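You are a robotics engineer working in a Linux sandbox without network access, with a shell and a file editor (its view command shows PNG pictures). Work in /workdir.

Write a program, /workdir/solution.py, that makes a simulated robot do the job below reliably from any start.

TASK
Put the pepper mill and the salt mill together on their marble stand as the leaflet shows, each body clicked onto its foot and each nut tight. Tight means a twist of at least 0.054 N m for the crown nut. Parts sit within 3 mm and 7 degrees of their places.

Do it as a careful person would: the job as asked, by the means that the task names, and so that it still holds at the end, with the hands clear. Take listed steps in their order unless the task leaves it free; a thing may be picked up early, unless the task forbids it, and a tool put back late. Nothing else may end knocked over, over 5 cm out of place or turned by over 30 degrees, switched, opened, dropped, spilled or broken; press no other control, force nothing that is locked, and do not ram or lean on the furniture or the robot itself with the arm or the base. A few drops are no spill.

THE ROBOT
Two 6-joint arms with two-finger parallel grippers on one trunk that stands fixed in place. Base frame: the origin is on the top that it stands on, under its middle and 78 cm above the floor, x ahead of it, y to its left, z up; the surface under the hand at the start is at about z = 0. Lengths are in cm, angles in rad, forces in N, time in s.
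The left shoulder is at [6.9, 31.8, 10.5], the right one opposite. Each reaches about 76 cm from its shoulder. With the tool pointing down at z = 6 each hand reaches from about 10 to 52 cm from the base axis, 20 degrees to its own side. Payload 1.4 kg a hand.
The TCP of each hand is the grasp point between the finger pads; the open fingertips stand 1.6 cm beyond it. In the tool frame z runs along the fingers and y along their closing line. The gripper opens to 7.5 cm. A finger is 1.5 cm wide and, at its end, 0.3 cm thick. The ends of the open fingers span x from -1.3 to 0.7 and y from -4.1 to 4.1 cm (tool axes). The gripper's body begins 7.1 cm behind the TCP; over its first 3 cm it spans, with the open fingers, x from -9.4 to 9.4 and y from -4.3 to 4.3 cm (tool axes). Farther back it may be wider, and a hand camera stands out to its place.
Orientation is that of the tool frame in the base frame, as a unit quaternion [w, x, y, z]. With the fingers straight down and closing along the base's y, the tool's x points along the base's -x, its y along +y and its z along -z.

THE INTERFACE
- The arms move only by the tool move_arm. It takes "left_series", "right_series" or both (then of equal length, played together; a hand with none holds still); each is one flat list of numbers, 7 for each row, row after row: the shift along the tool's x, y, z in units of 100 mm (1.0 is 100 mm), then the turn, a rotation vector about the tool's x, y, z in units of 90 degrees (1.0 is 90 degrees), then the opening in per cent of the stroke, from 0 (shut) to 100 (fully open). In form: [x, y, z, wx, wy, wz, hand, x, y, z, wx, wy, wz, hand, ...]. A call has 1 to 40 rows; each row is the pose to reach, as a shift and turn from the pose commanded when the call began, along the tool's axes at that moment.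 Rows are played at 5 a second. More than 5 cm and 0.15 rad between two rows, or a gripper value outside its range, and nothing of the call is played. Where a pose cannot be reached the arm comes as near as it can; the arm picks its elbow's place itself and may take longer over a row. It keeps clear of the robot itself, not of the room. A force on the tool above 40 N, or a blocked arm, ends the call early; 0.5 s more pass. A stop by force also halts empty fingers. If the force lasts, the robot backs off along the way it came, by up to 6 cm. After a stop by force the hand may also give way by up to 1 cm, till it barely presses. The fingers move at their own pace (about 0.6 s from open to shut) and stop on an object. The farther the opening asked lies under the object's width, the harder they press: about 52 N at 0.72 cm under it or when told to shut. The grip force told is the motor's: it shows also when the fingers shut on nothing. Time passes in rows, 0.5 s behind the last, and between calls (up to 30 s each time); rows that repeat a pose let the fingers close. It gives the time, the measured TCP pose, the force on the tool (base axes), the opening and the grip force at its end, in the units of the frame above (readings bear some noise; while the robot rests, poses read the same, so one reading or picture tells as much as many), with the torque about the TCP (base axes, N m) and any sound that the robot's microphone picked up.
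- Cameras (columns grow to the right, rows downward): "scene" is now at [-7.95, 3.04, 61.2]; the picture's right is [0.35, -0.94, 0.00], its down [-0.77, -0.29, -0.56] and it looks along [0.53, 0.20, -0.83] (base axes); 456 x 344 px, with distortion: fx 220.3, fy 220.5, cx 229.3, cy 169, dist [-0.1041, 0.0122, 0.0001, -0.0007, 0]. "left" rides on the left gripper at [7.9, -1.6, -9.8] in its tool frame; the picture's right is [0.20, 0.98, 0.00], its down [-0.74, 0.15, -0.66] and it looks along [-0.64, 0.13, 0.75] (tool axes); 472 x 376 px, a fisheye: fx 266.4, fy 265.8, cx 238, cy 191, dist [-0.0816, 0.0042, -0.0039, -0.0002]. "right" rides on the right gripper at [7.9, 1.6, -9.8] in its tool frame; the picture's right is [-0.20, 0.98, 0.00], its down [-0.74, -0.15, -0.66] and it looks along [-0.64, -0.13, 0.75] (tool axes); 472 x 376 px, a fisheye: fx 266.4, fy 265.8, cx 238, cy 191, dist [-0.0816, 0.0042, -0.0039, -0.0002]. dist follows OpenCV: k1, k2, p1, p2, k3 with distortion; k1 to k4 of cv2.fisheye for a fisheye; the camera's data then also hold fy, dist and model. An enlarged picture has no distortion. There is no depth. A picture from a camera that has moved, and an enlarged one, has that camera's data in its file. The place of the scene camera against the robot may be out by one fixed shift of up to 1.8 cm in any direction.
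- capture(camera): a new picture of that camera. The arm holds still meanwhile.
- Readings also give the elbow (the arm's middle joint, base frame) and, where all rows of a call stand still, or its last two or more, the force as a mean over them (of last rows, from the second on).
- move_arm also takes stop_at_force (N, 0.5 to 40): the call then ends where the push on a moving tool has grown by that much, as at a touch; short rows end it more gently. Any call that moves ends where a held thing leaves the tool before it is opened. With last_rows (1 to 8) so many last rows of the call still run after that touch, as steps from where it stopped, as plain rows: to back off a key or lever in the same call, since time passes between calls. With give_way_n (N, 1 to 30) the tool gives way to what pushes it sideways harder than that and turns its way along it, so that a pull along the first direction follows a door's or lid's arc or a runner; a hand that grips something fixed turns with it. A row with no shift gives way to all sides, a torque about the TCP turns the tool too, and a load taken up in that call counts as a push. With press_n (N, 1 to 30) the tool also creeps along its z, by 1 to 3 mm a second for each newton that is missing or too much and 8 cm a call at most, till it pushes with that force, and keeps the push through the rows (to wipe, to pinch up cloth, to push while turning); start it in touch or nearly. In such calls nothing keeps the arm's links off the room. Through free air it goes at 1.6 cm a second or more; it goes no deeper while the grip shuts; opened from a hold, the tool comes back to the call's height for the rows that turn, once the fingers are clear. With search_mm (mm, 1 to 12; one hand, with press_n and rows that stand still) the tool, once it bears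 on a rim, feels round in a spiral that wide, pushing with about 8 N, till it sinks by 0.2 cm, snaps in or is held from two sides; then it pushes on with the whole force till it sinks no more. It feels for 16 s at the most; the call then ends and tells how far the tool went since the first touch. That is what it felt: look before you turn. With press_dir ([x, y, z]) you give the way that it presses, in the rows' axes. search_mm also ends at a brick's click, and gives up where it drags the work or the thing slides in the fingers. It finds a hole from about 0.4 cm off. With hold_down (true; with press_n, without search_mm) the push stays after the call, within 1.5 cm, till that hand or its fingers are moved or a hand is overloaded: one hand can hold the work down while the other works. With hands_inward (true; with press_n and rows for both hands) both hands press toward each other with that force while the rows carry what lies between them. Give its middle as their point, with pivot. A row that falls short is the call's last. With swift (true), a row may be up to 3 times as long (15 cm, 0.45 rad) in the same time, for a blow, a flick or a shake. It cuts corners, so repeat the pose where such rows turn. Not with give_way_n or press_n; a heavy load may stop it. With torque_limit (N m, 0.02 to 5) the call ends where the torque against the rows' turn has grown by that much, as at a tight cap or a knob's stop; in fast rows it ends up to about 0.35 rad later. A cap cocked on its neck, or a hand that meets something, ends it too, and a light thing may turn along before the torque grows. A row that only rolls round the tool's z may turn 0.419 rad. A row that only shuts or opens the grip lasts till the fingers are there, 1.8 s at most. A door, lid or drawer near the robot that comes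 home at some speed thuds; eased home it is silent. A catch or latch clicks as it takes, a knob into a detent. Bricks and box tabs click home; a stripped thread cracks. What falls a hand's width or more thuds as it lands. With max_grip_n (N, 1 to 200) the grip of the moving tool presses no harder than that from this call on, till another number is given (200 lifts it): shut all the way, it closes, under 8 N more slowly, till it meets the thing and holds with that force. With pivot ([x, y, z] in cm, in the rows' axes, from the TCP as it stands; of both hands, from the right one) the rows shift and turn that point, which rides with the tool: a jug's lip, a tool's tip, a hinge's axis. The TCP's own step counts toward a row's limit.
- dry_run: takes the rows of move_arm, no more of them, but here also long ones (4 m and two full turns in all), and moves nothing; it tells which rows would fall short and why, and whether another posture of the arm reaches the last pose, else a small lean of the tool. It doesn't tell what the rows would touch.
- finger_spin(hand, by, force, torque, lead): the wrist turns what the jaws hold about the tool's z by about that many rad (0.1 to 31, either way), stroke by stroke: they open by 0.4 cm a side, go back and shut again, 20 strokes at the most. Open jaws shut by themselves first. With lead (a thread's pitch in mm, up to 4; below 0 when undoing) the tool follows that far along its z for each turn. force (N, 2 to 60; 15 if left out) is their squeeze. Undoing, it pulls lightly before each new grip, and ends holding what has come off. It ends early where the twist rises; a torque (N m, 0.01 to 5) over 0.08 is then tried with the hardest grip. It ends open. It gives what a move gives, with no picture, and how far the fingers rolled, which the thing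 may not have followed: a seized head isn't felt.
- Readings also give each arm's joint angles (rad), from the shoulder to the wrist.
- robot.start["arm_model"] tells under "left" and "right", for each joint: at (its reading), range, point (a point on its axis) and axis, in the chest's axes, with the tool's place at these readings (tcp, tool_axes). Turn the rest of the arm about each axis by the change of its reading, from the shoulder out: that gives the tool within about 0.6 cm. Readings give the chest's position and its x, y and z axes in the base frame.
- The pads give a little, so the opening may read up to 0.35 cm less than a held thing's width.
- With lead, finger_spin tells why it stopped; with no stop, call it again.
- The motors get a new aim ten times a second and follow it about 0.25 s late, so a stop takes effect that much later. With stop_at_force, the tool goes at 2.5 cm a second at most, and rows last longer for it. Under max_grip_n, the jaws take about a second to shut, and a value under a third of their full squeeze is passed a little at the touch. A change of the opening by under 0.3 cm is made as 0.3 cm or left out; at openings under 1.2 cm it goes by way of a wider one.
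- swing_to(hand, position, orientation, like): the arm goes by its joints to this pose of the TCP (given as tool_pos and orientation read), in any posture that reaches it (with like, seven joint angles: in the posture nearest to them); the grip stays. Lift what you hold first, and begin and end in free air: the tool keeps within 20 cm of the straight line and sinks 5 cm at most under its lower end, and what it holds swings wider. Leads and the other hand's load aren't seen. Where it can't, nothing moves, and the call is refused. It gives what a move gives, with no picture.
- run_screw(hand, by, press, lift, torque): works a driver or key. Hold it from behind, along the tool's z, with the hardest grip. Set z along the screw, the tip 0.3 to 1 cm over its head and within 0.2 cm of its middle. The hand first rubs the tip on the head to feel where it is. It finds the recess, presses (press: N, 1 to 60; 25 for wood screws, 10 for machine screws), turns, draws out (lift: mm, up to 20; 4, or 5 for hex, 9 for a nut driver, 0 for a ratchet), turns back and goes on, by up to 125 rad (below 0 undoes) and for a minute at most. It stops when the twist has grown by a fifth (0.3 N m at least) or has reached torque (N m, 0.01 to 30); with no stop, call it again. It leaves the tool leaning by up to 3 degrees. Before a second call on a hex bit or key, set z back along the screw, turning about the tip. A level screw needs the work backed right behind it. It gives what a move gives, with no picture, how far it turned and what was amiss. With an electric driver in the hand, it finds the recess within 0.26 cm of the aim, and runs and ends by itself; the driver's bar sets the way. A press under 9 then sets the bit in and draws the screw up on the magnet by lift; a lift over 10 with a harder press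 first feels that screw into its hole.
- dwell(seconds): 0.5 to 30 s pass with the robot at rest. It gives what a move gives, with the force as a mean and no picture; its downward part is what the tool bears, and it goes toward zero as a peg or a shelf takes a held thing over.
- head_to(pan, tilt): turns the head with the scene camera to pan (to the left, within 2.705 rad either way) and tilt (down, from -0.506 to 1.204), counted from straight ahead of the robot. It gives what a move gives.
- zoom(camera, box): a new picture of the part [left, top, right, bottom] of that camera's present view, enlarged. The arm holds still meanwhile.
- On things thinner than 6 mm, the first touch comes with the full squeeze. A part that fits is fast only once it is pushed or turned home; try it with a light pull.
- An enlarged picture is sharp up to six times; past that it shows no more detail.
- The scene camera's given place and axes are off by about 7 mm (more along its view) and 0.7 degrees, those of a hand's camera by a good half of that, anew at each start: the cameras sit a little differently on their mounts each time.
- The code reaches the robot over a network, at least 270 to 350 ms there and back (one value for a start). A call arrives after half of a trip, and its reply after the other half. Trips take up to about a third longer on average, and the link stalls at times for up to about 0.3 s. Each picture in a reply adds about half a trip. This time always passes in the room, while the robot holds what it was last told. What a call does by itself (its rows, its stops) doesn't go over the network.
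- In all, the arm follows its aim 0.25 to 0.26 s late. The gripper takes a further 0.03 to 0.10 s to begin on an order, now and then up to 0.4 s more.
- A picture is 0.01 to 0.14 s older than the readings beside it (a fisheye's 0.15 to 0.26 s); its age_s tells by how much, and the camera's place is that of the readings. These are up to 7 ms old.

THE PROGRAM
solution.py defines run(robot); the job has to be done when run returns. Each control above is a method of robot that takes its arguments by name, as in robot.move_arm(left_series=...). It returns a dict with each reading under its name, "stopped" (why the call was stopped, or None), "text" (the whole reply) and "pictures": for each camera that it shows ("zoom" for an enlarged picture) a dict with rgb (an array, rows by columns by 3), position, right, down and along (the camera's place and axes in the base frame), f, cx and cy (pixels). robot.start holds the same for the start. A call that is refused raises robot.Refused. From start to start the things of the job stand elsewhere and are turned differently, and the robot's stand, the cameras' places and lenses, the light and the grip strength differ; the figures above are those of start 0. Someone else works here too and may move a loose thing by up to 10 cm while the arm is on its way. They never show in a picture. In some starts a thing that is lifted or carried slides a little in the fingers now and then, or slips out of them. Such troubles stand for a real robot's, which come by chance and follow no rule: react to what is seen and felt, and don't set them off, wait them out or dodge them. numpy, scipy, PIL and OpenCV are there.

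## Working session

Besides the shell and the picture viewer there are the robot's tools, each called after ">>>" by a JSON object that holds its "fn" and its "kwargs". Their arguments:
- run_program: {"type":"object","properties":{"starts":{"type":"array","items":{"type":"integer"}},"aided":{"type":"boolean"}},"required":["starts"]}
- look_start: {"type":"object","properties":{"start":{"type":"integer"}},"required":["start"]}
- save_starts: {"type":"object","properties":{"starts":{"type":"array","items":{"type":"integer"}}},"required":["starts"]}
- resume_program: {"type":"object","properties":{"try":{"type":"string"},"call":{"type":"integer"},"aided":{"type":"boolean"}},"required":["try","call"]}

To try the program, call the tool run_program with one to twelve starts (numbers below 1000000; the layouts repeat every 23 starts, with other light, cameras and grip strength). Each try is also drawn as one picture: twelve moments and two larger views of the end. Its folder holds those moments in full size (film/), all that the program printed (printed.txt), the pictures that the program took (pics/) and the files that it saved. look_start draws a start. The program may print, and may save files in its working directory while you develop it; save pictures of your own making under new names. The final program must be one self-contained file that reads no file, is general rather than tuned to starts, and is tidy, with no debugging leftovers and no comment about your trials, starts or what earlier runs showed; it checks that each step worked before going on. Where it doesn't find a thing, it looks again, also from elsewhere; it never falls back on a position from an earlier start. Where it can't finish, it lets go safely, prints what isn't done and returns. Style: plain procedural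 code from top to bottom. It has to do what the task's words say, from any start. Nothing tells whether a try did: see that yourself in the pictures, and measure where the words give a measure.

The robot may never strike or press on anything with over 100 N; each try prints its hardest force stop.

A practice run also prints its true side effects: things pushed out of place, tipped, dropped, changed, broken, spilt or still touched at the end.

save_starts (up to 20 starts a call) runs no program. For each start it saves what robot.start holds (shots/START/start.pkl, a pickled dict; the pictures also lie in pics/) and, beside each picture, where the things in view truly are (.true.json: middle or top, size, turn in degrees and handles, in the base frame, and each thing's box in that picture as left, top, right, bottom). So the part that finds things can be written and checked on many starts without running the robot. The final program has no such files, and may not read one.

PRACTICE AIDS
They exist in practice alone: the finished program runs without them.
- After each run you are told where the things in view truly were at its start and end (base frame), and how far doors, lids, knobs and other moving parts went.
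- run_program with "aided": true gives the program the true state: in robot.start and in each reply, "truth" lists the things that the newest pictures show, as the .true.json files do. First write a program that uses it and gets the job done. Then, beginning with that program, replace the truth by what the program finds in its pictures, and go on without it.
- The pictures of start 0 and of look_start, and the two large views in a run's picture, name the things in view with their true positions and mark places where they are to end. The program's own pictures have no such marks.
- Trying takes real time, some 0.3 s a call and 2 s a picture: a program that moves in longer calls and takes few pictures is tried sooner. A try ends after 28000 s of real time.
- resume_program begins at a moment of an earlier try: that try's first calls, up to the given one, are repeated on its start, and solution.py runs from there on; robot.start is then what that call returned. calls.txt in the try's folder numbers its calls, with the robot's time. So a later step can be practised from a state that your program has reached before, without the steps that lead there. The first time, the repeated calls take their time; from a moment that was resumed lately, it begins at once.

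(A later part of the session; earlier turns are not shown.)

```bash
cd /workdir && cat runs/022_start10/trace.txt | cut -c1-210
```

```text
[23 45s] ready (array([38.19, 29.74,  5.77]), np.float64(0.9506333549173211)) 8 [  8.1   -1.52 -10.21] [-11.28   6.83  64.33]
[23 45s] #### install pepper foot
[45 112s] survey 14 sbody[  4.3 -15.1] pbody[ 4.6 21. ] sfoot[-13.1 -14.2] pfoot[-4.3 21.1] phead[ 4.3 29.1] shead[-4.3 29.1] sring[-13.1  -5.1] pring[-13.2  29.6] sshaft[ -3.8 -15.1] pshaft[ 5.2 13.7] pspring[
[47 119s] sight foot d [-0.23 -0.34 -0.08] z -0.08 s 0.83 off [-0.   -0.31 -2.67] | E[-1.5  -0.73  0.03] y-90 t0 L-2.0
[49 122s] sight foot d [ 0.05 -0.03  0.02] z -0.07 s 0.76 off [0.1  0.16 0.11] | E[-1.45 -0.76  0.05] y-90 t0 L-2.0
[50 126s] trim [0.08 0.15] -> [-0.03 -0.07] 1
[52 131s] == picked the pepper foot 4.89 heading 1
[52 131s] fit heading -22
[55 136s] watch foot d [0.3  0.07 0.09] L 2.65 off [-0.03  0.17] lean [ 0.6 -0.4] tip  s 0.8 0.48 [0.9, 0.8] | E[-0.02 -0.04 -0.  ] y-113 t1 L2.6
[57 144s] trim [ 0.33 -0.08] -> [-0.01  0.03] 1
[59 144s] watch foot d [-0.24 -0.22  0.09] L 0.93 off [-0.18 -0.24] lean [0.3 0.1] tip  s 0.82 0.45 [0.9, 0.8] | E[-0.07 -0.04  0.08] y-113 t0 L0.8
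[61 155s] trim [0.24 0.25] -> [0.03 0.04] 2
[63 155s] watch foot d [ 0.05  0.1  -0.11] L 0.85 off [0.09 0.07] lean [-0.4 -0.4] tip  s 0.82 0.43 [0.9, 0.8] | E[-0.02 -0.04  0.  ] y-113 t1 L0.8
[64 161s] dip 1.05 0.89
[66 161s] watch foot d [-0.02 -0.04  0.14] L 0.1 off [-0.08  0.03] lean [1.  0.1] tip  s 0.82 0.45 [0.9, 0.8] | E[-0.06 -0.07  0.05] y-113 t1 L0.0
[70 168s] watch foot d [-0.01  0.06 -0.  ] L -0.0 off [-0.01  0.06] lean [ 0.1 -0.3] tip  s 0.78 0.44 [0.9, 0.8] | E[-0.   -0.05 -0.05] y-113 t0 L0.0
[70 168s] #### install salt foot
[72 179s] sight foot d [0.01 0.08 0.04] z 0.04 s 0.76 off [ 0.29 -0.09 -2.33] | E[ 0.03  0.28 -0.01] y-90 t0 L-2.0
[74 182s] sight foot d [0.08 0.   0.08] z 0.13 s 0.82 off [ 0.24 -0.03  0.13] | E[0.1  0.28 0.08] y-90 t0 L-2.0
[75 186s] trim [ 0.21 -0.01] -> [0.05 0.1 ] 1
[77 191s] == picked the salt foot 4.89 heading -2
[77 191s] fit heading -29
[80 196s] watch foot d [ 0.4  -0.22  0.06] L 2.87 off [ 0.13 -0.35] lean [-0.2  0.6] tip  s 0.74 0.42 [0.8, 0.9] | E[ 0.03 -0.04  0.02] y-117 t0 L2.9
[82 205s] trim [ 0.31 -0.16] -> [0.   0.03] 1
[84 205s] watch foot d [-0.32 -0.07 -0.  ] L 1.03 off [-0.25 -0.11] lean [ 0.4 -1.1] tip  s 0.75 0.42 [0.8, 0.9] | E[-0.04 -0.03  0.08] y-117 t0 L1.0
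[85 213s] trim [0.32 0.1 ] -> [-0.02  0.04] 1
[87 213s] watch foot d [ 0.01 -0.    0.01] L 1.1 off [ 0.1  -0.05] lean [-0.4 -1.3] tip  s 0.74 0.43 [0.8, 0.9] | E[-0.1  -0.07  0.05] y-117 t1 L1.0
[88 219s] dip 1.3 1.06
[90 219s] watch foot d [0.03 0.02 0.05] L 0.08 off [ 0.01 -0.01] lean [ 1.5 -0.8] tip  s 0.75 0.38 [0.9, 0.9] | E[-0.06 -0.03  0.03] y-117 t1 L0.0
[94 226s] watch foot d [ 0.05 -0.01  0.02] L 0.02 off [ 0.05 -0.01] lean [ 0.1 -0.2] tip  s 0.74 0.42 [0.9, 0.9] | E[-0.05 -0.02 -0.03] y-117 t0 L0.0
[94 226s] #### install pepper shaft
[96 235s] sight shaft d [-0.48 -0.3  -0.1 ] z -0.07 s 0.87 off [ 3.24 -0.47 -2.25] | E[-0.41 -0.17 -0.07] y-86 t0 L-1.9
[98 239s] sight shaft d [ 0.06 -0.12  0.01] z -0.07 s 0.8 off [ 0.05 -0.25 -0.17] | E[-0.33 -0.29 -0.07] y-86 t0 L-1.9
[100 247s] trim [ 0.04 -0.25] -> [0.02 0.05] 2
[101 248s] dip 0.27 0.08
[103 254s] == picked the pepper shaft 0.49 heading -4
[103 254s] fit heading -4
[106 257s] watch shaft d [ 0.29  0.12 -0.03] L 2.54 off [0.13 0.14] lean [0.5 0.7] tip  s 0.92 0.55 [1.0, 0.9] | E[-0.02  0.02  0.04] y-84 t1 L2.5
[109 261s] watch shaft d [ 0.13 -0.03  0.05] L 0.87 off [-0.24 -0.01] lean [1.1 0.3] tip  s 0.92 0.58 [1.0, 0.9] | E[-0.01  0.03  0.06] y-85 t1 L0.8
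[110 266s] trim [0.33 0.03] -> [ 0.02 -0.02] 1
[112 266s] watch shaft d [-0.22 -0.05  0.02] L 0.91 off [-0.15 -0.01] lean [1.  0.3] tip  s 0.94 0.56 [1.0, 0.9] | E[-0.03  0.03  0.01] y-84 t1 L0.9
[113 271s] trim [0.25 0.03] -> [-0.05 -0.03] 1
[115 271s] watch shaft d [ 0.03 -0.02  0.03] L 1.02 off [0.19 0.03] lean [0.8 0.4] tip  s 0.94 0.58 [0.9, 0.9] | E[-0.   -0.02  0.02] y-84 t0 L1.0
[116 276s] dip 2.02 1.73
[118 276s] watch shaft d [-0.   -0.02  0.02] L -0.71 off [-0.06 -0.01] lean [3.9 1. ] tip  s 0.95 0.52 [0.9, 0.9] | E[0.02 0.02 0.08] y-84 t4 L-0.8
[122 281s] watch shaft d [-0.03  0.01  0.01] L -0.79 off [-0.03  0.01] lean [ 0.3 -0. ] tip  s 0.95 0.54 [0.9, 0.9] | E[0.01 0.01 0.01] y-87 t0 L-0.8
[122 281s] #### install salt shaft
[124 289s] sight shaft d [-0.41  0.29  0.01] z 0.04 s 0.89 off [ 2.9  -1.44 -2.34] | E[-0.26  0.36  0.04] y-90 t0 L-1.9
[126 292s] sight shaft d [ 0.17 -0.07  0.08] z 0.12 s 0.9 off [ 0.29 -0.22  0.27] | E[-0.1   0.26  0.12] y-90 t0 L-1.9
[127 296s] trim [ 0.29 -0.22] -> [-0.11  0.07] 1
[129 302s] == picked the salt shaft 0.49 heading -28
[129 302s] fit heading -28
[132 305s] watch shaft d [ 0.17 -0.3  -0.01] L 2.61 off [-0.01 -0.18] lean [ 1.2 -0.1] tip  s 0.89 0.51 [1.0, 0.9] | E[0.04 0.01 0.01] y-91 t1 L2.6
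[135 309s] watch shaft d [ 0.05  0.02 -0.1 ] L 0.73 off [-0.26  0.03] lean [ 0.5 -0.2] tip  s 0.91 0.55 [0.9, 0.9] | E[0.01 0.   0.03] y-91 t0 L0.7
[137 318s] trim [ 0.34 -0.04] -> [0.04 0.02] 2
[139 318s] watch shaft d [-0.1   0.04  0.08] L 0.82 off [-0.05  0.02] lean [-0.  -0.1] tip  s 0.91 0.56 [0.9, 0.9] | E[-0.06  0.01  0.02] y-91 t0 L0.8
[140 323s] trim [ 0.15 -0.02] -> [-0.06 -0.04] 1
[142 323s] watch shaft d [ 0.01 -0.02  0.  ] L 0.89 off [0.17 0.01] lean [-0.2 -0.1] tip  s 0.9 0.57 [0.9, 0.9] | E[ 0.04 -0.    0.09] y-91 t1 L0.9
[143 328s] dip 1.89 1.67
[145 328s] watch shaft d [ 0.06 -0.01  0.06] L -0.73 off [-0.05  0.03] lean [ 2.5 -0.3] tip  s 0.9 0.52 [0.9, 0.9] | E[-0.05 -0.01  0.06] y-91 t2 L-0.8
[149 333s] watch shaft d [0.01 0.03 0.01] L -0.79 off [0.01 0.03] lean [-0.1 -0.2] tip  s 0.93 0.54 [0.9, 0.9] | E[0.   0.   0.01] y-91 t0 L-0.8
[149 333s] #### install pepper ring
[152 347s] sight ring d [ 0.03 -0.16  0.06] z 0.06 s 0.92 off [ 0.06 -0.06 -2.2 ] | E[ 0.09 -0.17  0.06] y-90 t0 L-2.0
[154 350s] sight ring d [ 0.02 -0.05  0.03] z 0.09 s 0.9 off [0.02 0.02 0.03] | E[ 0.11 -0.22  0.09] y-90 t0 L-2.0
[156 355s] == picked the pepper ring 3.09 heading 117
[156 355s] fit heading -21
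[159 364s] watch ring d [0.33 0.29 0.08] L 14.46 off [-0.06  0.34] lean [1.3 0.1] tip [0.   0.01] s 0.97 0.8 [1.0, 0.9] | E[-0.04 -0.06 -0.04] y132 t1 L14.5
[162 370s] watch ring d [-0.2  -0.08 -0.06] L 2.58 off [-0.36 -0.15] lean [1.  0.2] tip  s 0.89 0.72 [0.9, 0.9] | E[-0.03 -0.05 -0.02] y132 t0 L2.6
[164 379s] trim [0.4  0.16] -> [ 0.07 -0.04] 2
[166 379s] watch ring d [-0.02 -0.16 -0.03] L 2.68 off [-0.04 -0.1 ] lean [0.3 0.1] tip  s 0.84 0.68 [0.9, 0.8] | E[-0.04 -0.   -0.02] y132 t1 L2.7
[167 386s] trim [0.09 0.12] -> [ 0.09 -0.01] 1
[169 386s] watch ring d [ 0.03 -0.03  0.01] L 2.67 off [-0.02 -0.  ] lean [ 0.3 -0.1] tip  s 0.83 0.71 [0.9, 0.8] | E[-0.01 -0.   -0.03] y132 t0 L2.7
[170 393s] dip 1.67 1.63
[172 393s] watch ring d [-0.01  0.02 -0.01] L 1.0 off [-0.11 -0.01] lean [3.4 0.6] tip  s 0.89 0.63 [0.9, 0.6] | E[-0.03 -0.   -0.  ] y132 t3 L0.9
[176 398s] watch ring d [-0.01 -0.   -0.  ] L 0.4 off [-0.01 -0.  ] lean [-0.1 -0.1] tip  s 0.88 0.64 [0.9, 0.9] | E[-0.01 -0.   -0.  ] y132 t0 L0.4
[176 398s] #### install salt ring
[178 406s] sight ring d [-0.03 -0.32  0.11] z 0.11 s 0.97 off [ 0.24 -0.4  -1.97] | E[-0.09 -0.02  0.11] y-90 t0 L-2.0
[180 409s] sight ring d [ 0.18 -0.07 -0.08] z 0.03 s 0.78 off [ 0.37 -0.16  0.05] | E[ 0.1  -0.09  0.03] y-90 t0 L-2.0
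[182 417s] trim [ 0.35 -0.16] -> [ 0.02 -0.05] 2
[184 421s] == picked the salt ring 3.09 heading -87
[184 421s] fit heading -29
[187 426s] watch ring d [ 0.19  0.14 -0.06] L 14.35 off [-0.12  0.16] lean [ 1.  -0.9] tip [0.06 0.01] s 0.9 0.62 [1.0, 0.9] | E[-0.   -0.06 -0.05] y-31 t1 L14.4
[190 434s] watch ring d [-0.26 -0.2   0.12] L 2.83 off [-0.42 -0.15] lean [0.5 0. ] tip  s 0.92 0.74 [0.9, 0.9] | E[-0.01 -0.05  0.03] y-31 t0 L2.8
[192 443s] trim [0.47 0.15] -> [-0.05  0.02] 2
[194 443s] watch ring d [-0.04  0.1  -0.06] L 3.01 off [0.06 0.08] lean [-0.4 -0.4] tip  s 0.91 0.8 [0.9, 0.8] | E[-0.05 -0.03  0.01] y-31 t1 L3.0
[195 448s] dip 2.01 1.9
[197 448s] watch ring d [ 0.07 -0.07  0.02] L 1.1 off [-0.03  0.05] lean [ 3.3 -0.4] tip  s 0.86 0.79 [0.8, 0.7] | E[ 0.05 -0.06 -0.  ] y-31 t3 L1.0
[201 455s] watch ring d [-0.05  0.01  0.02] L 0.42 off [-0.05  0.01] lean [-0.4  0.1] tip  s 0.95 0.74 [0.9, 0.9] | E[-0.06  0.01  0.02] y-31 t0 L0.4
[201 455s] #### install pepper spring
[203 467s] sight spring d [-0.05 -0.47  0.07] z 0.07 s 0.84 off [ 0.08 -0.33 -2.36] | E[-0.03 -0.46  0.07] y-90 t0 L-2.0
[205 470s] sight spring d [ 0.08  0.16 -0.03] z 0.04 s 0.82 off [0.17 0.3  0.14] | E[ 0.04 -0.29  0.04] y-90 t0 L-2.0
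[206 474s] trim [0.15 0.29] -> [-0.03 -0.06] 1
[208 479s] == picked the pepper spring 1.09 heading 72
[208 479s] fit heading -22
[211 487s] watch spring d [0.38 0.28 0.25] L 14.69 off [0.18 0.37] lean [1.2 0.2] tip [ 0.04 -0.01] s 0.82 0.27 [1.0, 0.9] | E[ 0.   -0.02 -0.01] y178 t0 L14.7
[213 493s] trim [-0.12 -0.08] -> [0.02 0.02] 1
[215 493s] watch spring d [-0.21 -0.09 -0.15] L 13.53 off [-0.31 -0.15] lean [0.7 0.6] tip [ 0.05 -0.01] s 0.89 0.3 [1.0, 0.9] | E[0.01 0.06 0.03] y178 t1 L13.5
[218 503s] trim [-0.28 -0.13] -> [-0.05  0.07] 2
[220 503s] watch spring d [ 0.04 -0.   -0.04] L 14.02 off [-0.11 -0.15] lean [0.2 0.7] tip [0.08 0.01] s 0.95 0.3 [1.0, 0.8] | E[-0.01  0.07 -0.08] y178 t1 L14.1
[221 508s] dip 1.62 1.74
[223 508s] watch spring d [-0.05 -0.06  0.09] L 12.34 off [ 0.31 -0.03] lean [3.1 1.5] tip [ 0.26 -0.02] s 0.91 0.28 [1.0, 0.8] | E[-0.02  0.01  0.03] y178 t4 L12.3
[226 513s] watch spring d [ 0.02  0.   -0.2 ] L 3.12 off [0.03 0.  ] lean [0.4 0.2] tip  s 0.81 0.27 [0.9, 0.9] | E[ 0.04  0.01 -0.08] y178 t1 L3.2
[230 520s] watch spring d [-0.08 -0.02 -0.01] L 1.89 off [-0.08 -0.02] lean [ 0.3 -0.1] tip  s 0.84 0.35 [0.9, 0.9] | E[-0.07 -0.03 -0.01] y178 t0 L1.9
[230 520s] #### install salt spring
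[232 528s] sight spring d [-0.27 -0.3   0.  ] z 0.0 s 0.83 off [ 0.09 -0.1  -2.16] | E[-0.21 -0.39  0.  ] y-90 t0 L-2.0
[234 531s] sight spring d [0.29 0.06 0.05] z 0.06 s 0.76 off [0.37 0.12 0.22] | E[ 0.08 -0.33  0.06] y-90 t0 L-2.0
[235 535s] trim [0.34 0.09] -> [-0.   -0.07] 1
[237 540s] == picked the salt spring 1.14 heading 40
[237 540s] fit heading -29
[240 546s] watch spring d [0.28 0.04 0.11] L 15.06 off [ 0.17 -0.04] lean [ 0.2 -0.4] tip [ 0.06 -0.  ] s 0.86 0.3 [1.0, 0.9] | E[ 0.08 -0.05  0.06] y-159 t0 L15.0
[242 554s] trim [-0.18 -0.06] -> [0.05 0.  ] 1
[244 554s] watch spring d [-0.12 -0.24 -0.12] L 13.76 off [-0.3  -0.24] lean [ 1.6 -0.2] tip [-0.01 -0.03] s 0.86 0.29 [1.0, 0.9] | E[ 0.04 -0.05 -0.04] y-159 t1 L13.8
[245 559s] trim [0.13 0.22] -> [-0.08 -0.03] 1
[247 559s] watch spring d [ 0.04 -0.02  0.02] L 13.8 off [-0.06 -0.02] lean [ 1.3 -0.9] tip [ 0.06 -0.01] s 0.87 0.31 [1.0, 0.9] | E[ 0.07 -0.04 -0.  ] y-159 t1 L13.8
[248 563s] dip 1.4 1.51
[250 563s] watch spring d [-0.18 -0.    0.02] L 12.28 off [ 0.16 -0.07] lean [ 4.3 -1.2] tip [ 0.05 -0.07] s 0.88 0.26 [1.0, 0.9] | E[-0.03 -0.1  -0.12] y-159 t3 L12.3
[253 568s] watch spring d [0.09 0.02 0.  ] L 3.41 off [0.07 0.1 ] lean [0.7 0. ] tip  s 0.81 0.26 [0.9, 0.9] | E[-0.02  0.    0.01] y-159 t1 L3.4
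[257 575s] watch spring d [-0.06  0.03 -0.04] L 1.86 off [-0.06  0.03] lean [ 0.4 -0.2] tip  s 0.8 0.31 [0.9, 0.8] | E[-0.05 -0.07 -0.04] y-156 t0 L1.9
[257 575s] #### install pepper body
[259 584s] sight body d [-0.96 -0.3  -0.3 ] z -0.3 s 0.77 off [-0.86 -0.23 -5.61] | E[-0.52 -0.28 -0.3 ] y-90 t0 L-2.0
[261 588s] sight body d [0.32 0.15 0.01] z -0.29 s 0.69 off [ 0.26  0.22 -0.07] | E[-0.21 -0.13 -0.29] y-90 t0 L-2.0
[262 592s] trim [0.26 0.22] -> [-0.07  0.06] 1
[263 594s] dip 0.28 0.1
[265 598s] == picked the pepper body 4.52 heading 29
[265 598s] fit heading -22
[268 604s] watch body d [0.17 0.23 0.01] L 14.29 off [-0.52  0.23] lean [2.5 0.1] tip [-0.07 -0.02] s 0.91 0.63 [0.9, 0.9] | E[-0.04  0.04 -0.02] y-140 t2 L14.3
[271 612s] watch body d [ 0.19 -0.08  0.04] L 2.57 off [-0.07 -0.05] lean [1.  0.1] tip  s 0.86 0.58 [1.0, 0.5] | E[ 0.   -0.05 -0.03] y-140 t1 L2.6
[272 619s] dip 1.27 1.21
[274 619s] watch body d [-0.07 -0.15  0.12] L 1.47 off [-0.05 -0.05] lean [2.5 0.7] tip  s 0.88 0.64 [0.9, 0.6] | E[ 0.03 -0.   -0.04] y-140 t2 L1.4
[277 626s]    TEXT heard: snap
[278 628s] click True [9.6, 19.3, 26.7, 0.9]
[282 631s] watch body d [-0.   -0.03  0.01] L 1.31 off [-0.   -0.03] lean [-0.1  0.2] tip  s 0.86 0.57 [0.9, 0.8] | E[-0.01 -0.01  0.01] y-140 t0 L1.3
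[282 631s] #### install salt body
[284 642s] sight body d [-0.67  0.12 -0.08] z -0.08 s 0.85 off [-0.31  0.03 -5.56] | E[-0.25  0.25 -0.08] y-90 t0 L-2.0
[286 646s] sight body d [ 0.18 -0.03 -0.09] z -0.17 s 0.84 off [ 0.21  0.02 -0.07] | E[-0.08  0.22 -0.17] y-90 t0 L-2.0
[287 650s] trim [0.21 0.01] -> [0.01 0.01] 1
[288 651s] dip 0.19 0.1
[290 656s] == picked the salt body 4.52 heading 1
[290 656s] fit heading -9
[293 660s] watch body d [ 0.13 -0.3  -0.01] L 14.52 off [-0.09 -0.26] lean [2.1 0.2] tip [-0.13 -0.04] s 0.88 0.63 [1.0, 0.9] | E[-0.03 -0.04  0.01] y-100 t1 L14.4
[296 667s] watch body d [ 0.01  0.02 -0.01] L 2.73 off [-0.26  0.05] lean [ 1.5 -0.5] tip  s 0.87 0.61 [0.9, 0.5] | E[0.05 0.01 0.03] y-100 t1 L2.7
[298 678s] trim [ 0.3  -0.06] -> [0.04 0.04] 2
[300 678s] watch body d [0.05 0.2  0.03] L 2.8 off [0.05 0.16] lean [ 0.9 -0.8] tip  s 0.89 0.59 [0.9, 0.5] | E[0.02 0.   0.  ] y-101 t1 L2.8
[301 684s] trim [-0.01 -0.17] -> [ 0.01 -0.07] 1
[303 684s] watch body d [-0.04 -0.07  0.01] L 2.79 off [-0.01 -0.01] lean [ 1.1 -0.4] tip  s 0.89 0.59 [0.9, 0.5] | E[ 0.07 -0.04 -0.01] y-101 t1 L2.8
[304 689s] dip 1.49 1.35
[306 689s] watch body d [0.03 0.01 0.06] L 1.48 off [-0.05 -0.01] lean [ 3.  -0.7] tip  s 0.9 0.63 [0.9, 0.5] | E[ 0.07 -0.05 -0.03] y-101 t2 L1.4
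[309 696s]    TEXT heard: snap
[310 698s] click True [9.4, 18.9, 29.1, 1.9]
[314 701s] watch body d [ 0.07  0.01 -0.04] L 1.26 off [0.07 0.01] lean [-0.1 -0.1] tip  s 0.87 0.49 [0.9, 1.0] | E[ 0.06 -0.   -0.04] y-100 t0 L1.3
[314 701s] #### install pepper head
[316 710s] sight head d [-0.39 -0.4  -0.3 ] z -0.3 s 0.91 off [-0.24 -0.28 -3.29] | E[-0.32 -0.47 -0.35] y-90 t0 L-2.0
[318 714s] sight head d [ 0.18  0.11 -0.01] z -0.31 s 0.88 off [0.34 0.29 0.66] | E[-0.14 -0.36 -0.36] y-90 t0 L-2.0
[320 716s] sight head d [-0.04  0.04  0.09] z -0.22 s 0.88 off [-0.61 -0.39 -0.32] | E[-0.19 -0.32 -0.27] y-90 t0 L-2.0
[322 718s] sight head d [-0.14  0.2  -0.02] z -0.24 s 0.91 off [-0.12 -0.06 -0.13] | E[-0.33 -0.12 -0.29] y-90 t0 L-2.0
[324 723s] == picked the pepper head 4.97 heading 2
[324 723s] fit heading -22
[327 729s] watch head d [ 0.25  0.06 -0.23] L 14.28 off [0.15 0.13] lean [0.9 0.1] tip [-0.04 -0.03] s 0.86 0.59 [0.9, 0.9] | E[ 0.07  0.03 -0.07] y-114 t2 L14.2
[328 736s] trim [-0.5  -0.23] -> [ 0.05 -0.01] 1
[330 736s] watch head d [ 0.04 -0.   -0.  ] L 14.14 off [-0.33 -0.08] lean [1.9 0.9] tip [ 0.01 -0.02] s 0.79 0.57 [1.0, 0.9] | E[ 0.13  0.04 -0.11] y-114 t3 L14.1
[331 742s] dip 1.74 1.88
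[333 742s] watch head d [-0.09 -0.07  0.13] L 12.4 off [ 0.09 -0.01] lean [5.9 1. ] tip [ 0.01 -0.02] s 0.86 0.58 [1.0, 1.0] | E[ 0.06  0.02 -0.06] y-114 t6 L12.0
[336 747s] watch head d [ 0.14 -0.08 -0.12] L 10.06 off [-0.02 -0.03] lean [1.  0.5] tip [-0.05 -0.06] s 0.86 0.63 [1.0, 0.9] | E[-0.09 -0.02 -0.1 ] y-114 t1 L10.1
[337 752s] dip 1.36 1.2
[339 752s] watch head d [-0.18  0.01  0.12] L 8.97 off [0.19 0.09] lean [3.5 0.2] tip [0.2 0.1] s 0.85 0.57 [1.0, 0.8] | E[-0.01  0.    0.02] y-114 t3 L8.8
[343 760s] watch head d [-0.03 -0.03  0.  ] L 8.9 off [-0.03 -0.03] lean [ 0.  -0.6] tip [ 0.01 -0.01] s 0.89 0.63 [1.0, 0.5] | E[-0.03 -0.05 -0.05] y-114 t0 L8.9
[343 760s] #### install salt head
[345 769s] sight head d [-0.13 -0.34 -0.1 ] z -0.1 s 0.96 off [ 0.04 -0.17 -3.58] | E[-0.16 -0.48 -0.15] y-90 t0 L-2.0
[347 772s] sight head d [-0.03  0.03  0.  ] z -0.1 s 0.93 off [-0.04  0.1  -0.16] | E[-0.19 -0.45 -0.15] y-90 t0 L-2.0
[348 774s] dip 0.16 -0.03
[350 778s] == picked the salt head 4.97 heading -1
[350 778s] fit heading -29
[353 785s] watch head d [ 0.13 -0.14  0.04] L 14.57 off [ 0.14 -0.15] lean [ 0.3 -0.7] tip [-0.09 -0.03] s 0.87 0.63 [1.0, 0.8] | E[-0.05 -0.07  0.02] y-117 t1 L14.5
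[356 797s] trim [-0.09  0.05] -> [-0.09 -0.02] 2
[358 797s] watch head d [ 0.04 -0.08 -0.04] L 13.64 off [-0.11 -0.08] lean [ 0.5 -0.3] tip [ 0.   -0.01] s 0.88 0.59 [1.0, 0.9] | E[ 0.01  0.01 -0.01] y-118 t1 L13.6
[359 803s] dip 1.24 1.21
[361 803s] watch head d [-0.01 -0.06  0.07] L 12.48 off [ 0.18 -0.14] lean [ 2.7 -0.5] tip [ 0.09 -0.11] s 0.88 0.56 [1.0, 0.8] | E[-0.04 -0.05  0.03] y-118 t3 L12.3
[364 808s] watch head d [ 0.    0.03 -0.11] L 10.14 off [-0.07 -0.02] lean [ 1.2 -0.3] tip [-0.05 -0.01] s 0.96 0.7 [1.0, 0.8] | E[-0.04 -0.03 -0.11] y-118 t1 L10.2
[365 812s] dip 1.44 1.29
[367 812s] watch head d [-0.05  0.03  0.14] L 8.98 off [ 0.11 -0.02] lean [ 3.7 -0.3] tip [0.03 0.04] s 0.9 0.6 [1.0, 0.8] | E[ 0.02 -0.03 -0.07] y-118 t3 L8.8
[371 818s] watch head d [-0.05 -0.07  0.01] L 8.91 off [-0.05 -0.07] lean [0.4 1.1] tip [-0.11  0.02] s 0.94 0.69 [1.0, 0.9] | E[-0.04 -0.04 -0.04] y-118 t0 L8.9
[371 818s] #### install pepper nut
[373 828s] sight nut d [ 0.04 -0.47  0.16] z 0.16 s 0.8 off [ 0.1  -0.46 -2.19] | E[-0.05 -0.5   0.16] y-90 t0 L-2.0
[375 831s] sight nut d [ 0.14 -0.15  0.17] z 0.34 s 0.7 off [ 0.22 -0.03  0.38] | E[ 0.09 -0.66  0.34] y-90 t0 L-2.0
[377 839s] trim [ 0.17 -0.1 ] -> [ 0.1  -0.12] 2
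[378 840s] dip -0.38 -0.13
[380 845s] == picked the pepper nut 1.61 heading 68
[380 845s] fit heading -22
[383 852s] watch nut d [ 0.33  0.11 -0.11] L 14.81 off [0.24 0.11] lean [-0.1 -0.1] tip [ 0.09 -0.02] s 0.96 0.69 [1.0, 0.8] | E[0.04 0.01 0.01] y-179 t1 L14.8
[386 863s] trim [-0.13 -0.1 ] -> [-0.03 -0.09] 2
[388 863s] watch nut d [ 0.08 -0.19 -0.05] L 13.57 off [ 0.08 -0.14] lean [1.5 0.4] tip [ 0.15 -0.03] s 0.87 0.5 [1.0, 0.9] | E[ 0.    0.06 -0.03] y-180 t1 L13.6
[389 867s] dip 0.97 0.76
[391 867s] watch nut d [-0.06  0.03  0.  ] L 12.8 off [ 0.24 -0.07] lean [2.2 0.7] tip [0.06 0.01] s 0.92 0.56 [1.0, 0.3] | E[-0.03  0.05 -0.  ] y-180 t1 L12.8
[393 881s] stroke 0 0.463 1.61 22.6 [0.07, -0.04, 0.05] [-2.6, -2.4, -0.1]
[394 891s] stroke 1 0.462 1.61 22.0 [0.05, -0.06, 0.03] [-2.5, -1.0, 0.1]
[395 901s] stroke 2 0.442 1.59 23.1 [0.03, -0.03, 0.03] [-2.4, -1.5, -0.7]
[396 910s] stroke 3 0.483 1.59 23.1 [0.04, -0.06, 0.03] [-2.9, -2.2, 0.5]
[397 920s] stroke 4 0.483 1.61 22.9 [0.03, -0.04, 0.06] [-2.6, -2.5, 0.7]
[399 920s] watch nut d [-0.28  0.04 -0.13] L 12.67 off [-0.04 -0.03] lean [2.3 0. ] tip [ 0.01 -0.04] s 0.92 0.58 [1.0, 0.2] | E[-0.01 -0.03 -0.03] y-55 t0 L12.7
[400 931s] stroke 5 0.504 1.61 22.5 [0.01, -0.09, 0.05] [-3.0, -2.1, 0.3]
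[401 940s] stroke 6 0.503 1.59 22.2 [-0.01, -0.06, 0.05] [-2.5, -1.6, 0.3]
[402 950s] stroke 7 0.484 1.59 22.1 [0.0, -0.02, 0.05] [-2.7, -1.7, -0.5]
[403 959s] stroke 8 0.483 1.59 22.0 [0.0, -0.06, 0.03] [-3.4, -1.7, 0.6]
[404 969s] stroke 9 0.502 1.61 21.7 [0.0, -0.01, 0.09] [-2.6, -2.1, 0.2]
[406 969s] watch nut d [-0.01  0.15 -0.11] L 12.56 off [-0.05  0.12] lean [ 2.1 -0.1] tip [0. 0.] s 0.93 0.62 [0.9, 0.0] | E[-0.02 -0.08  0.06] y98 t1 L12.5
[407 980s] stroke 10 0.49 1.61 22.3 [0.01, -0.02, 0.03] [-2.2, -2.3, 0.5]
[408 989s] stroke 11 0.469 1.59 22.1 [0.01, -0.05, 0.05] [-2.9, -2.0, -0.5]
[409 999s] stroke 12 0.469 1.59 22.1 [-0.01, -0.07, 0.05] [-3.1, -1.3, -0.4]
[410 1008s] stroke 13 0.517 1.61 21.9 [0.02, -0.05, 0.06] [-2.9, -2.0, 1.0]
[411 1018s] stroke 14 0.499 1.61 22.4 [-0.01, -0.08, 0.08] [-3.2, -2.1, -0.1]
[413 1018s] watch nut d [-0.03  0.01 -0.14] L 12.41 off [-0.08  0.14] lean [ 2.5 -0.9] tip [0. 0.] s 0.93 0.67 [0.9, 0.0] | E[-0.05 -0.08  0.01] y-111 t1 L12.4
[414 1029s] stroke 15 0.496 1.61 21.7 [-0.03, -0.05, 0.08] [-2.1, -2.1, 0.4]
[415 1038s] stroke 16 0.496 1.59 22.5 [0.02, 0.0, 0.09] [-2.8, -1.1, -0.3]
[416 1048s] stroke 17 0.504 1.59 21.6 [-0.03, -0.04, 0.03] [-2.6, -3.0, -0.3]
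[417 1057s] stroke 18 0.555 1.61 23.1 [0.06, -0.01, 0.18] [-2.5, -1.2, 0.1]
[418 1067s] stroke 19 0.615 1.61 23.8 [0.07, -0.05, 0.13] [-2.4, -2.0, 0.1]
[420 1067s] watch nut d [ 0.06  0.02 -0.17] L 12.24 off [-0.03  0.15] lean [ 1.7 -0.1] tip [0. 0.] s 0.92 0.52 [1.0, 0.0] | E[-0.   -0.15  0.04] y171 t1 L12.2
[421 1078s] stroke 20 0.58 1.61 23.1 [0.05, -0.01, 0.08] [-2.7, -2.5, 0.4]
[425 1082s] watch nut d [-0.04  0.14  0.08] L 12.28 off [-0.04  0.14] lean [0.4 0.5] tip [0. 0.] s 0.73 0.38 [1.0, 0.0] | E[-0.04  0.04  0.08] y174 t1 L12.2
[425 1082s] #### install salt nut
[427 1091s] sight nut d [-0.32 -0.39  0.37] z 0.37 s 0.9 off [-0.15 -0.29 -1.99] | E[-0.36 -0.52  0.37] y-90 t0 L-2.0
[429 1094s] sight nut d [ 0.07  0.05 -0.05] z 0.32 s 0.85 off [0.09 0.08 0.16] | E[-0.29 -0.47  0.32] y-90 t0 L-2.0
[430 1096s] dip -0.16 -0.08
[432 1100s] == picked the salt nut 1.61 heading 0
[432 1100s] fit heading -29
[435 1107s] watch nut d [ 0.51 -0.28 -0.01] L 14.43 off [ 0.48 -0.21] lean [-0.1  0.5] tip [-0.08 -0.01] s 0.95 0.58 [1.0, 0.9] | E[-0.02 -0.    0.03] y-119 t1 L14.4
[437 1114s] trim [-0.23  0.02] -> [ 0.05 -0.02] 1
[439 1114s] watch nut d [-0.12  0.02 -0.19] L 13.45 off [-0.37  0.05] lean [ 2.3 -0.8] tip [ 0.11 -0.07] s 0.91 0.59 [0.9, 1.0] | E[-0.04 -0.07 -0.05] y-119 t3 L13.4
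[441 1120s] trim [-0.13  0.01] -> [-0.07  0.06] 1
[443 1120s] watch nut d [ 0.   -0.15  0.02] L 13.68 off [ 0.05 -0.27] lean [ 1.6 -0.7] tip [ 0.01 -0.03] s 0.9 0.55 [1.0, 0.8] | E[ 0.07 -0.08 -0.02] y-119 t1 L13.7
[444 1126s] trim [-0.18  0.25] -> [-0.05  0.06] 1
[446 1126s] watch nut d [ 0.    0.02 -0.01] L 13.65 off [-0.07 -0.06] lean [ 2.8 -2.1] tip [ 0.12 -0.08] s 0.86 0.52 [1.0, 0.9] | E[ 0.07 -0.08 -0.06] y-119 t1 L13.7
[449 1136s] trim [-0.04 -0.16] -> [0.11 0.01] 2
[451 1136s] watch nut d [-0.01  0.04  0.01] L 13.78 off [-0.17 -0.04] lean [-0.5  0.5] tip [ 0.13 -0.07] s 0.93 0.6 [1.0, 0.9] | E[ 0.02 -0.03 -0.02] y-119 t2 L13.8
[452 1140s] dip 1.18 1.01
[454 1140s] watch nut d [-0.04 -0.01  0.09] L 12.85 off [ 0.11 -0.03] lean [1.2 0.5] tip [-0.06  0.02] s 0.95 0.64 [1.0, 0.3] | E[ 0.03 -0.02  0.04] y-119 t1 L12.8
[456 1154s] stroke 0 0.449 1.59 22.6 [0.02, -0.06, 0.04] [-3.0, -1.2, -0.2]
[457 1164s] stroke 1 0.519 1.59 23.1 [0.0, -0.02, 0.07] [-2.9, -1.6, -0.3]
[458 1173s] stroke 2 0.498 1.59 21.9 [0.02, -0.07, 0.06] [-3.3, -1.0, -0.8]
[459 1182s] stroke 3 0.469 1.61 22.1 [0.01, -0.03, 0.08] [-2.6, -1.4, -0.3]
[460 1192s] stroke 4 0.347 1.61 21.6 [0.01, -0.01, 0.04] [-3.0, -1.4, 0.3]
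[462 1192s] watch nut d [-0.09 -0.08 -0.17] L 12.68 off [ 0.03 -0.11] lean [ 0.9 -0. ] tip [-0.  0.] s 0.94 0.45 [1.0, 0.1] | E[ 0.04 -0.01 -0.02] y-3 t0 L12.7
[463 1204s] stroke 5 0.495 1.59 21.9 [-0.02, -0.05, 0.04] [-3.1, -1.3, 0.1]
[464 1213s] stroke 6 0.516 1.59 21.7 [0.01, -0.01, 0.09] [-3.3, -0.9, -0.9]
[465 1222s] stroke 7 0.465 1.59 22.8 [0.0, -0.04, 0.09] [-3.2, -1.3, 0.3]
[466 1232s] stroke 8 0.485 1.61 22.3 [0.0, -0.04, 0.05] [-2.5, -1.9, -0.1]
[467 1241s] stroke 9 0.515 1.61 22.2 [-0.02, -0.04, 0.04] [-3.5, -0.4, -0.8]
[469 1241s] watch nut d [ 0.01  0.14 -0.15] L 12.53 off [0.04 0.02] lean [0.1 0.4] tip [0. 0.] s 0.9 0.57 [1.0, 0.0] | E[-0.06 -0.07  0.03] y148 t0 L12.5
[470 1252s] stroke 10 0.499 1.59 20.4 [-0.01, -0.02, 0.05] [-2.8, -0.8, 0.2]
[471 1262s] stroke 11 0.379 1.59 22.5 [0.02, 0.01, 0.06] [-3.4, -1.6, 1.2]
[472 1271s] stroke 12 0.498 1.61 22.3 [0.0, -0.03, 0.07] [-2.5, -0.9, 0.1]
[473 1280s] stroke 13 0.498 1.61 22.1 [0.02, -0.05, 0.1] [-2.8, -1.5, 0.4]
[474 1290s] stroke 14 0.397 1.59 22.0 [0.03, -0.06, 0.04] [-3.4, -1.1, -0.7]
[476 1290s] watch nut d [-0.01  0.03 -0.14] L 12.39 off [0.03 0.05] lean [ 0.3 -0.3] tip [0. 0.] s 0.88 0.52 [1.0, 0.0] | E[-0.07 -0.05  0.09] y-59 t0 L12.4
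[477 1301s] stroke 15 0.515 1.59 23.1 [-0.02, -0.02, 0.09] [-4.3, -0.5, -0.4]
[478 1310s] stroke 16 0.494 1.59 21.6 [0.01, -0.07, 0.07] [-3.1, -1.0, -0.2]
[479 1320s] stroke 17 0.513 1.61 22.1 [0.0, -0.06, 0.06] [-2.4, -1.5, -0.8]
[480 1329s] stroke 18 0.634 1.61 23.0 [0.05, -0.03, 0.22] [-3.6, -1.2, 0.9]
[481 1339s] stroke 19 0.495 1.61 23.1 [0.06, -0.02, 0.17] [-3.4, -1.6, 0.0]
[483 1339s] watch nut d [-0.11  0.16 -0.09] L 12.3 off [-0.08  0.21] lean [ 0.2 -0.9] tip [0. 0.] s 0.9 0.49 [1.0, 0.0] | E[-0.08 -0.    0.1 ] y-130 t1 L12.2
[484 1350s] stroke 20 0.662 1.61 22.6 [0.03, -0.03, 0.19] [-1.5, -1.5, 0.2]
[485 1360s] stroke 21 0.633 1.61 23.1 [0.06, -0.01, 0.21] [-2.9, -1.4, -0.5]
[486 1369s] stroke 22 0.643 1.61 22.9 [0.01, -0.03, 0.16] [-3.3, -1.9, -0.2]
[490 1372s] watch nut d [-0.02  0.1   0.05] L 12.25 off [-0.02  0.1 ] lean [ 0.1 -0.2] tip [0. 0.] s 0.83 0.52 [1.0, 0.0] | E[-0.02 -0.11  0.05] y-126 t1 L12.2
[490 1372s] PRINT Both mills are assembled.
[491 1381s] real 4100 cpu 223
```

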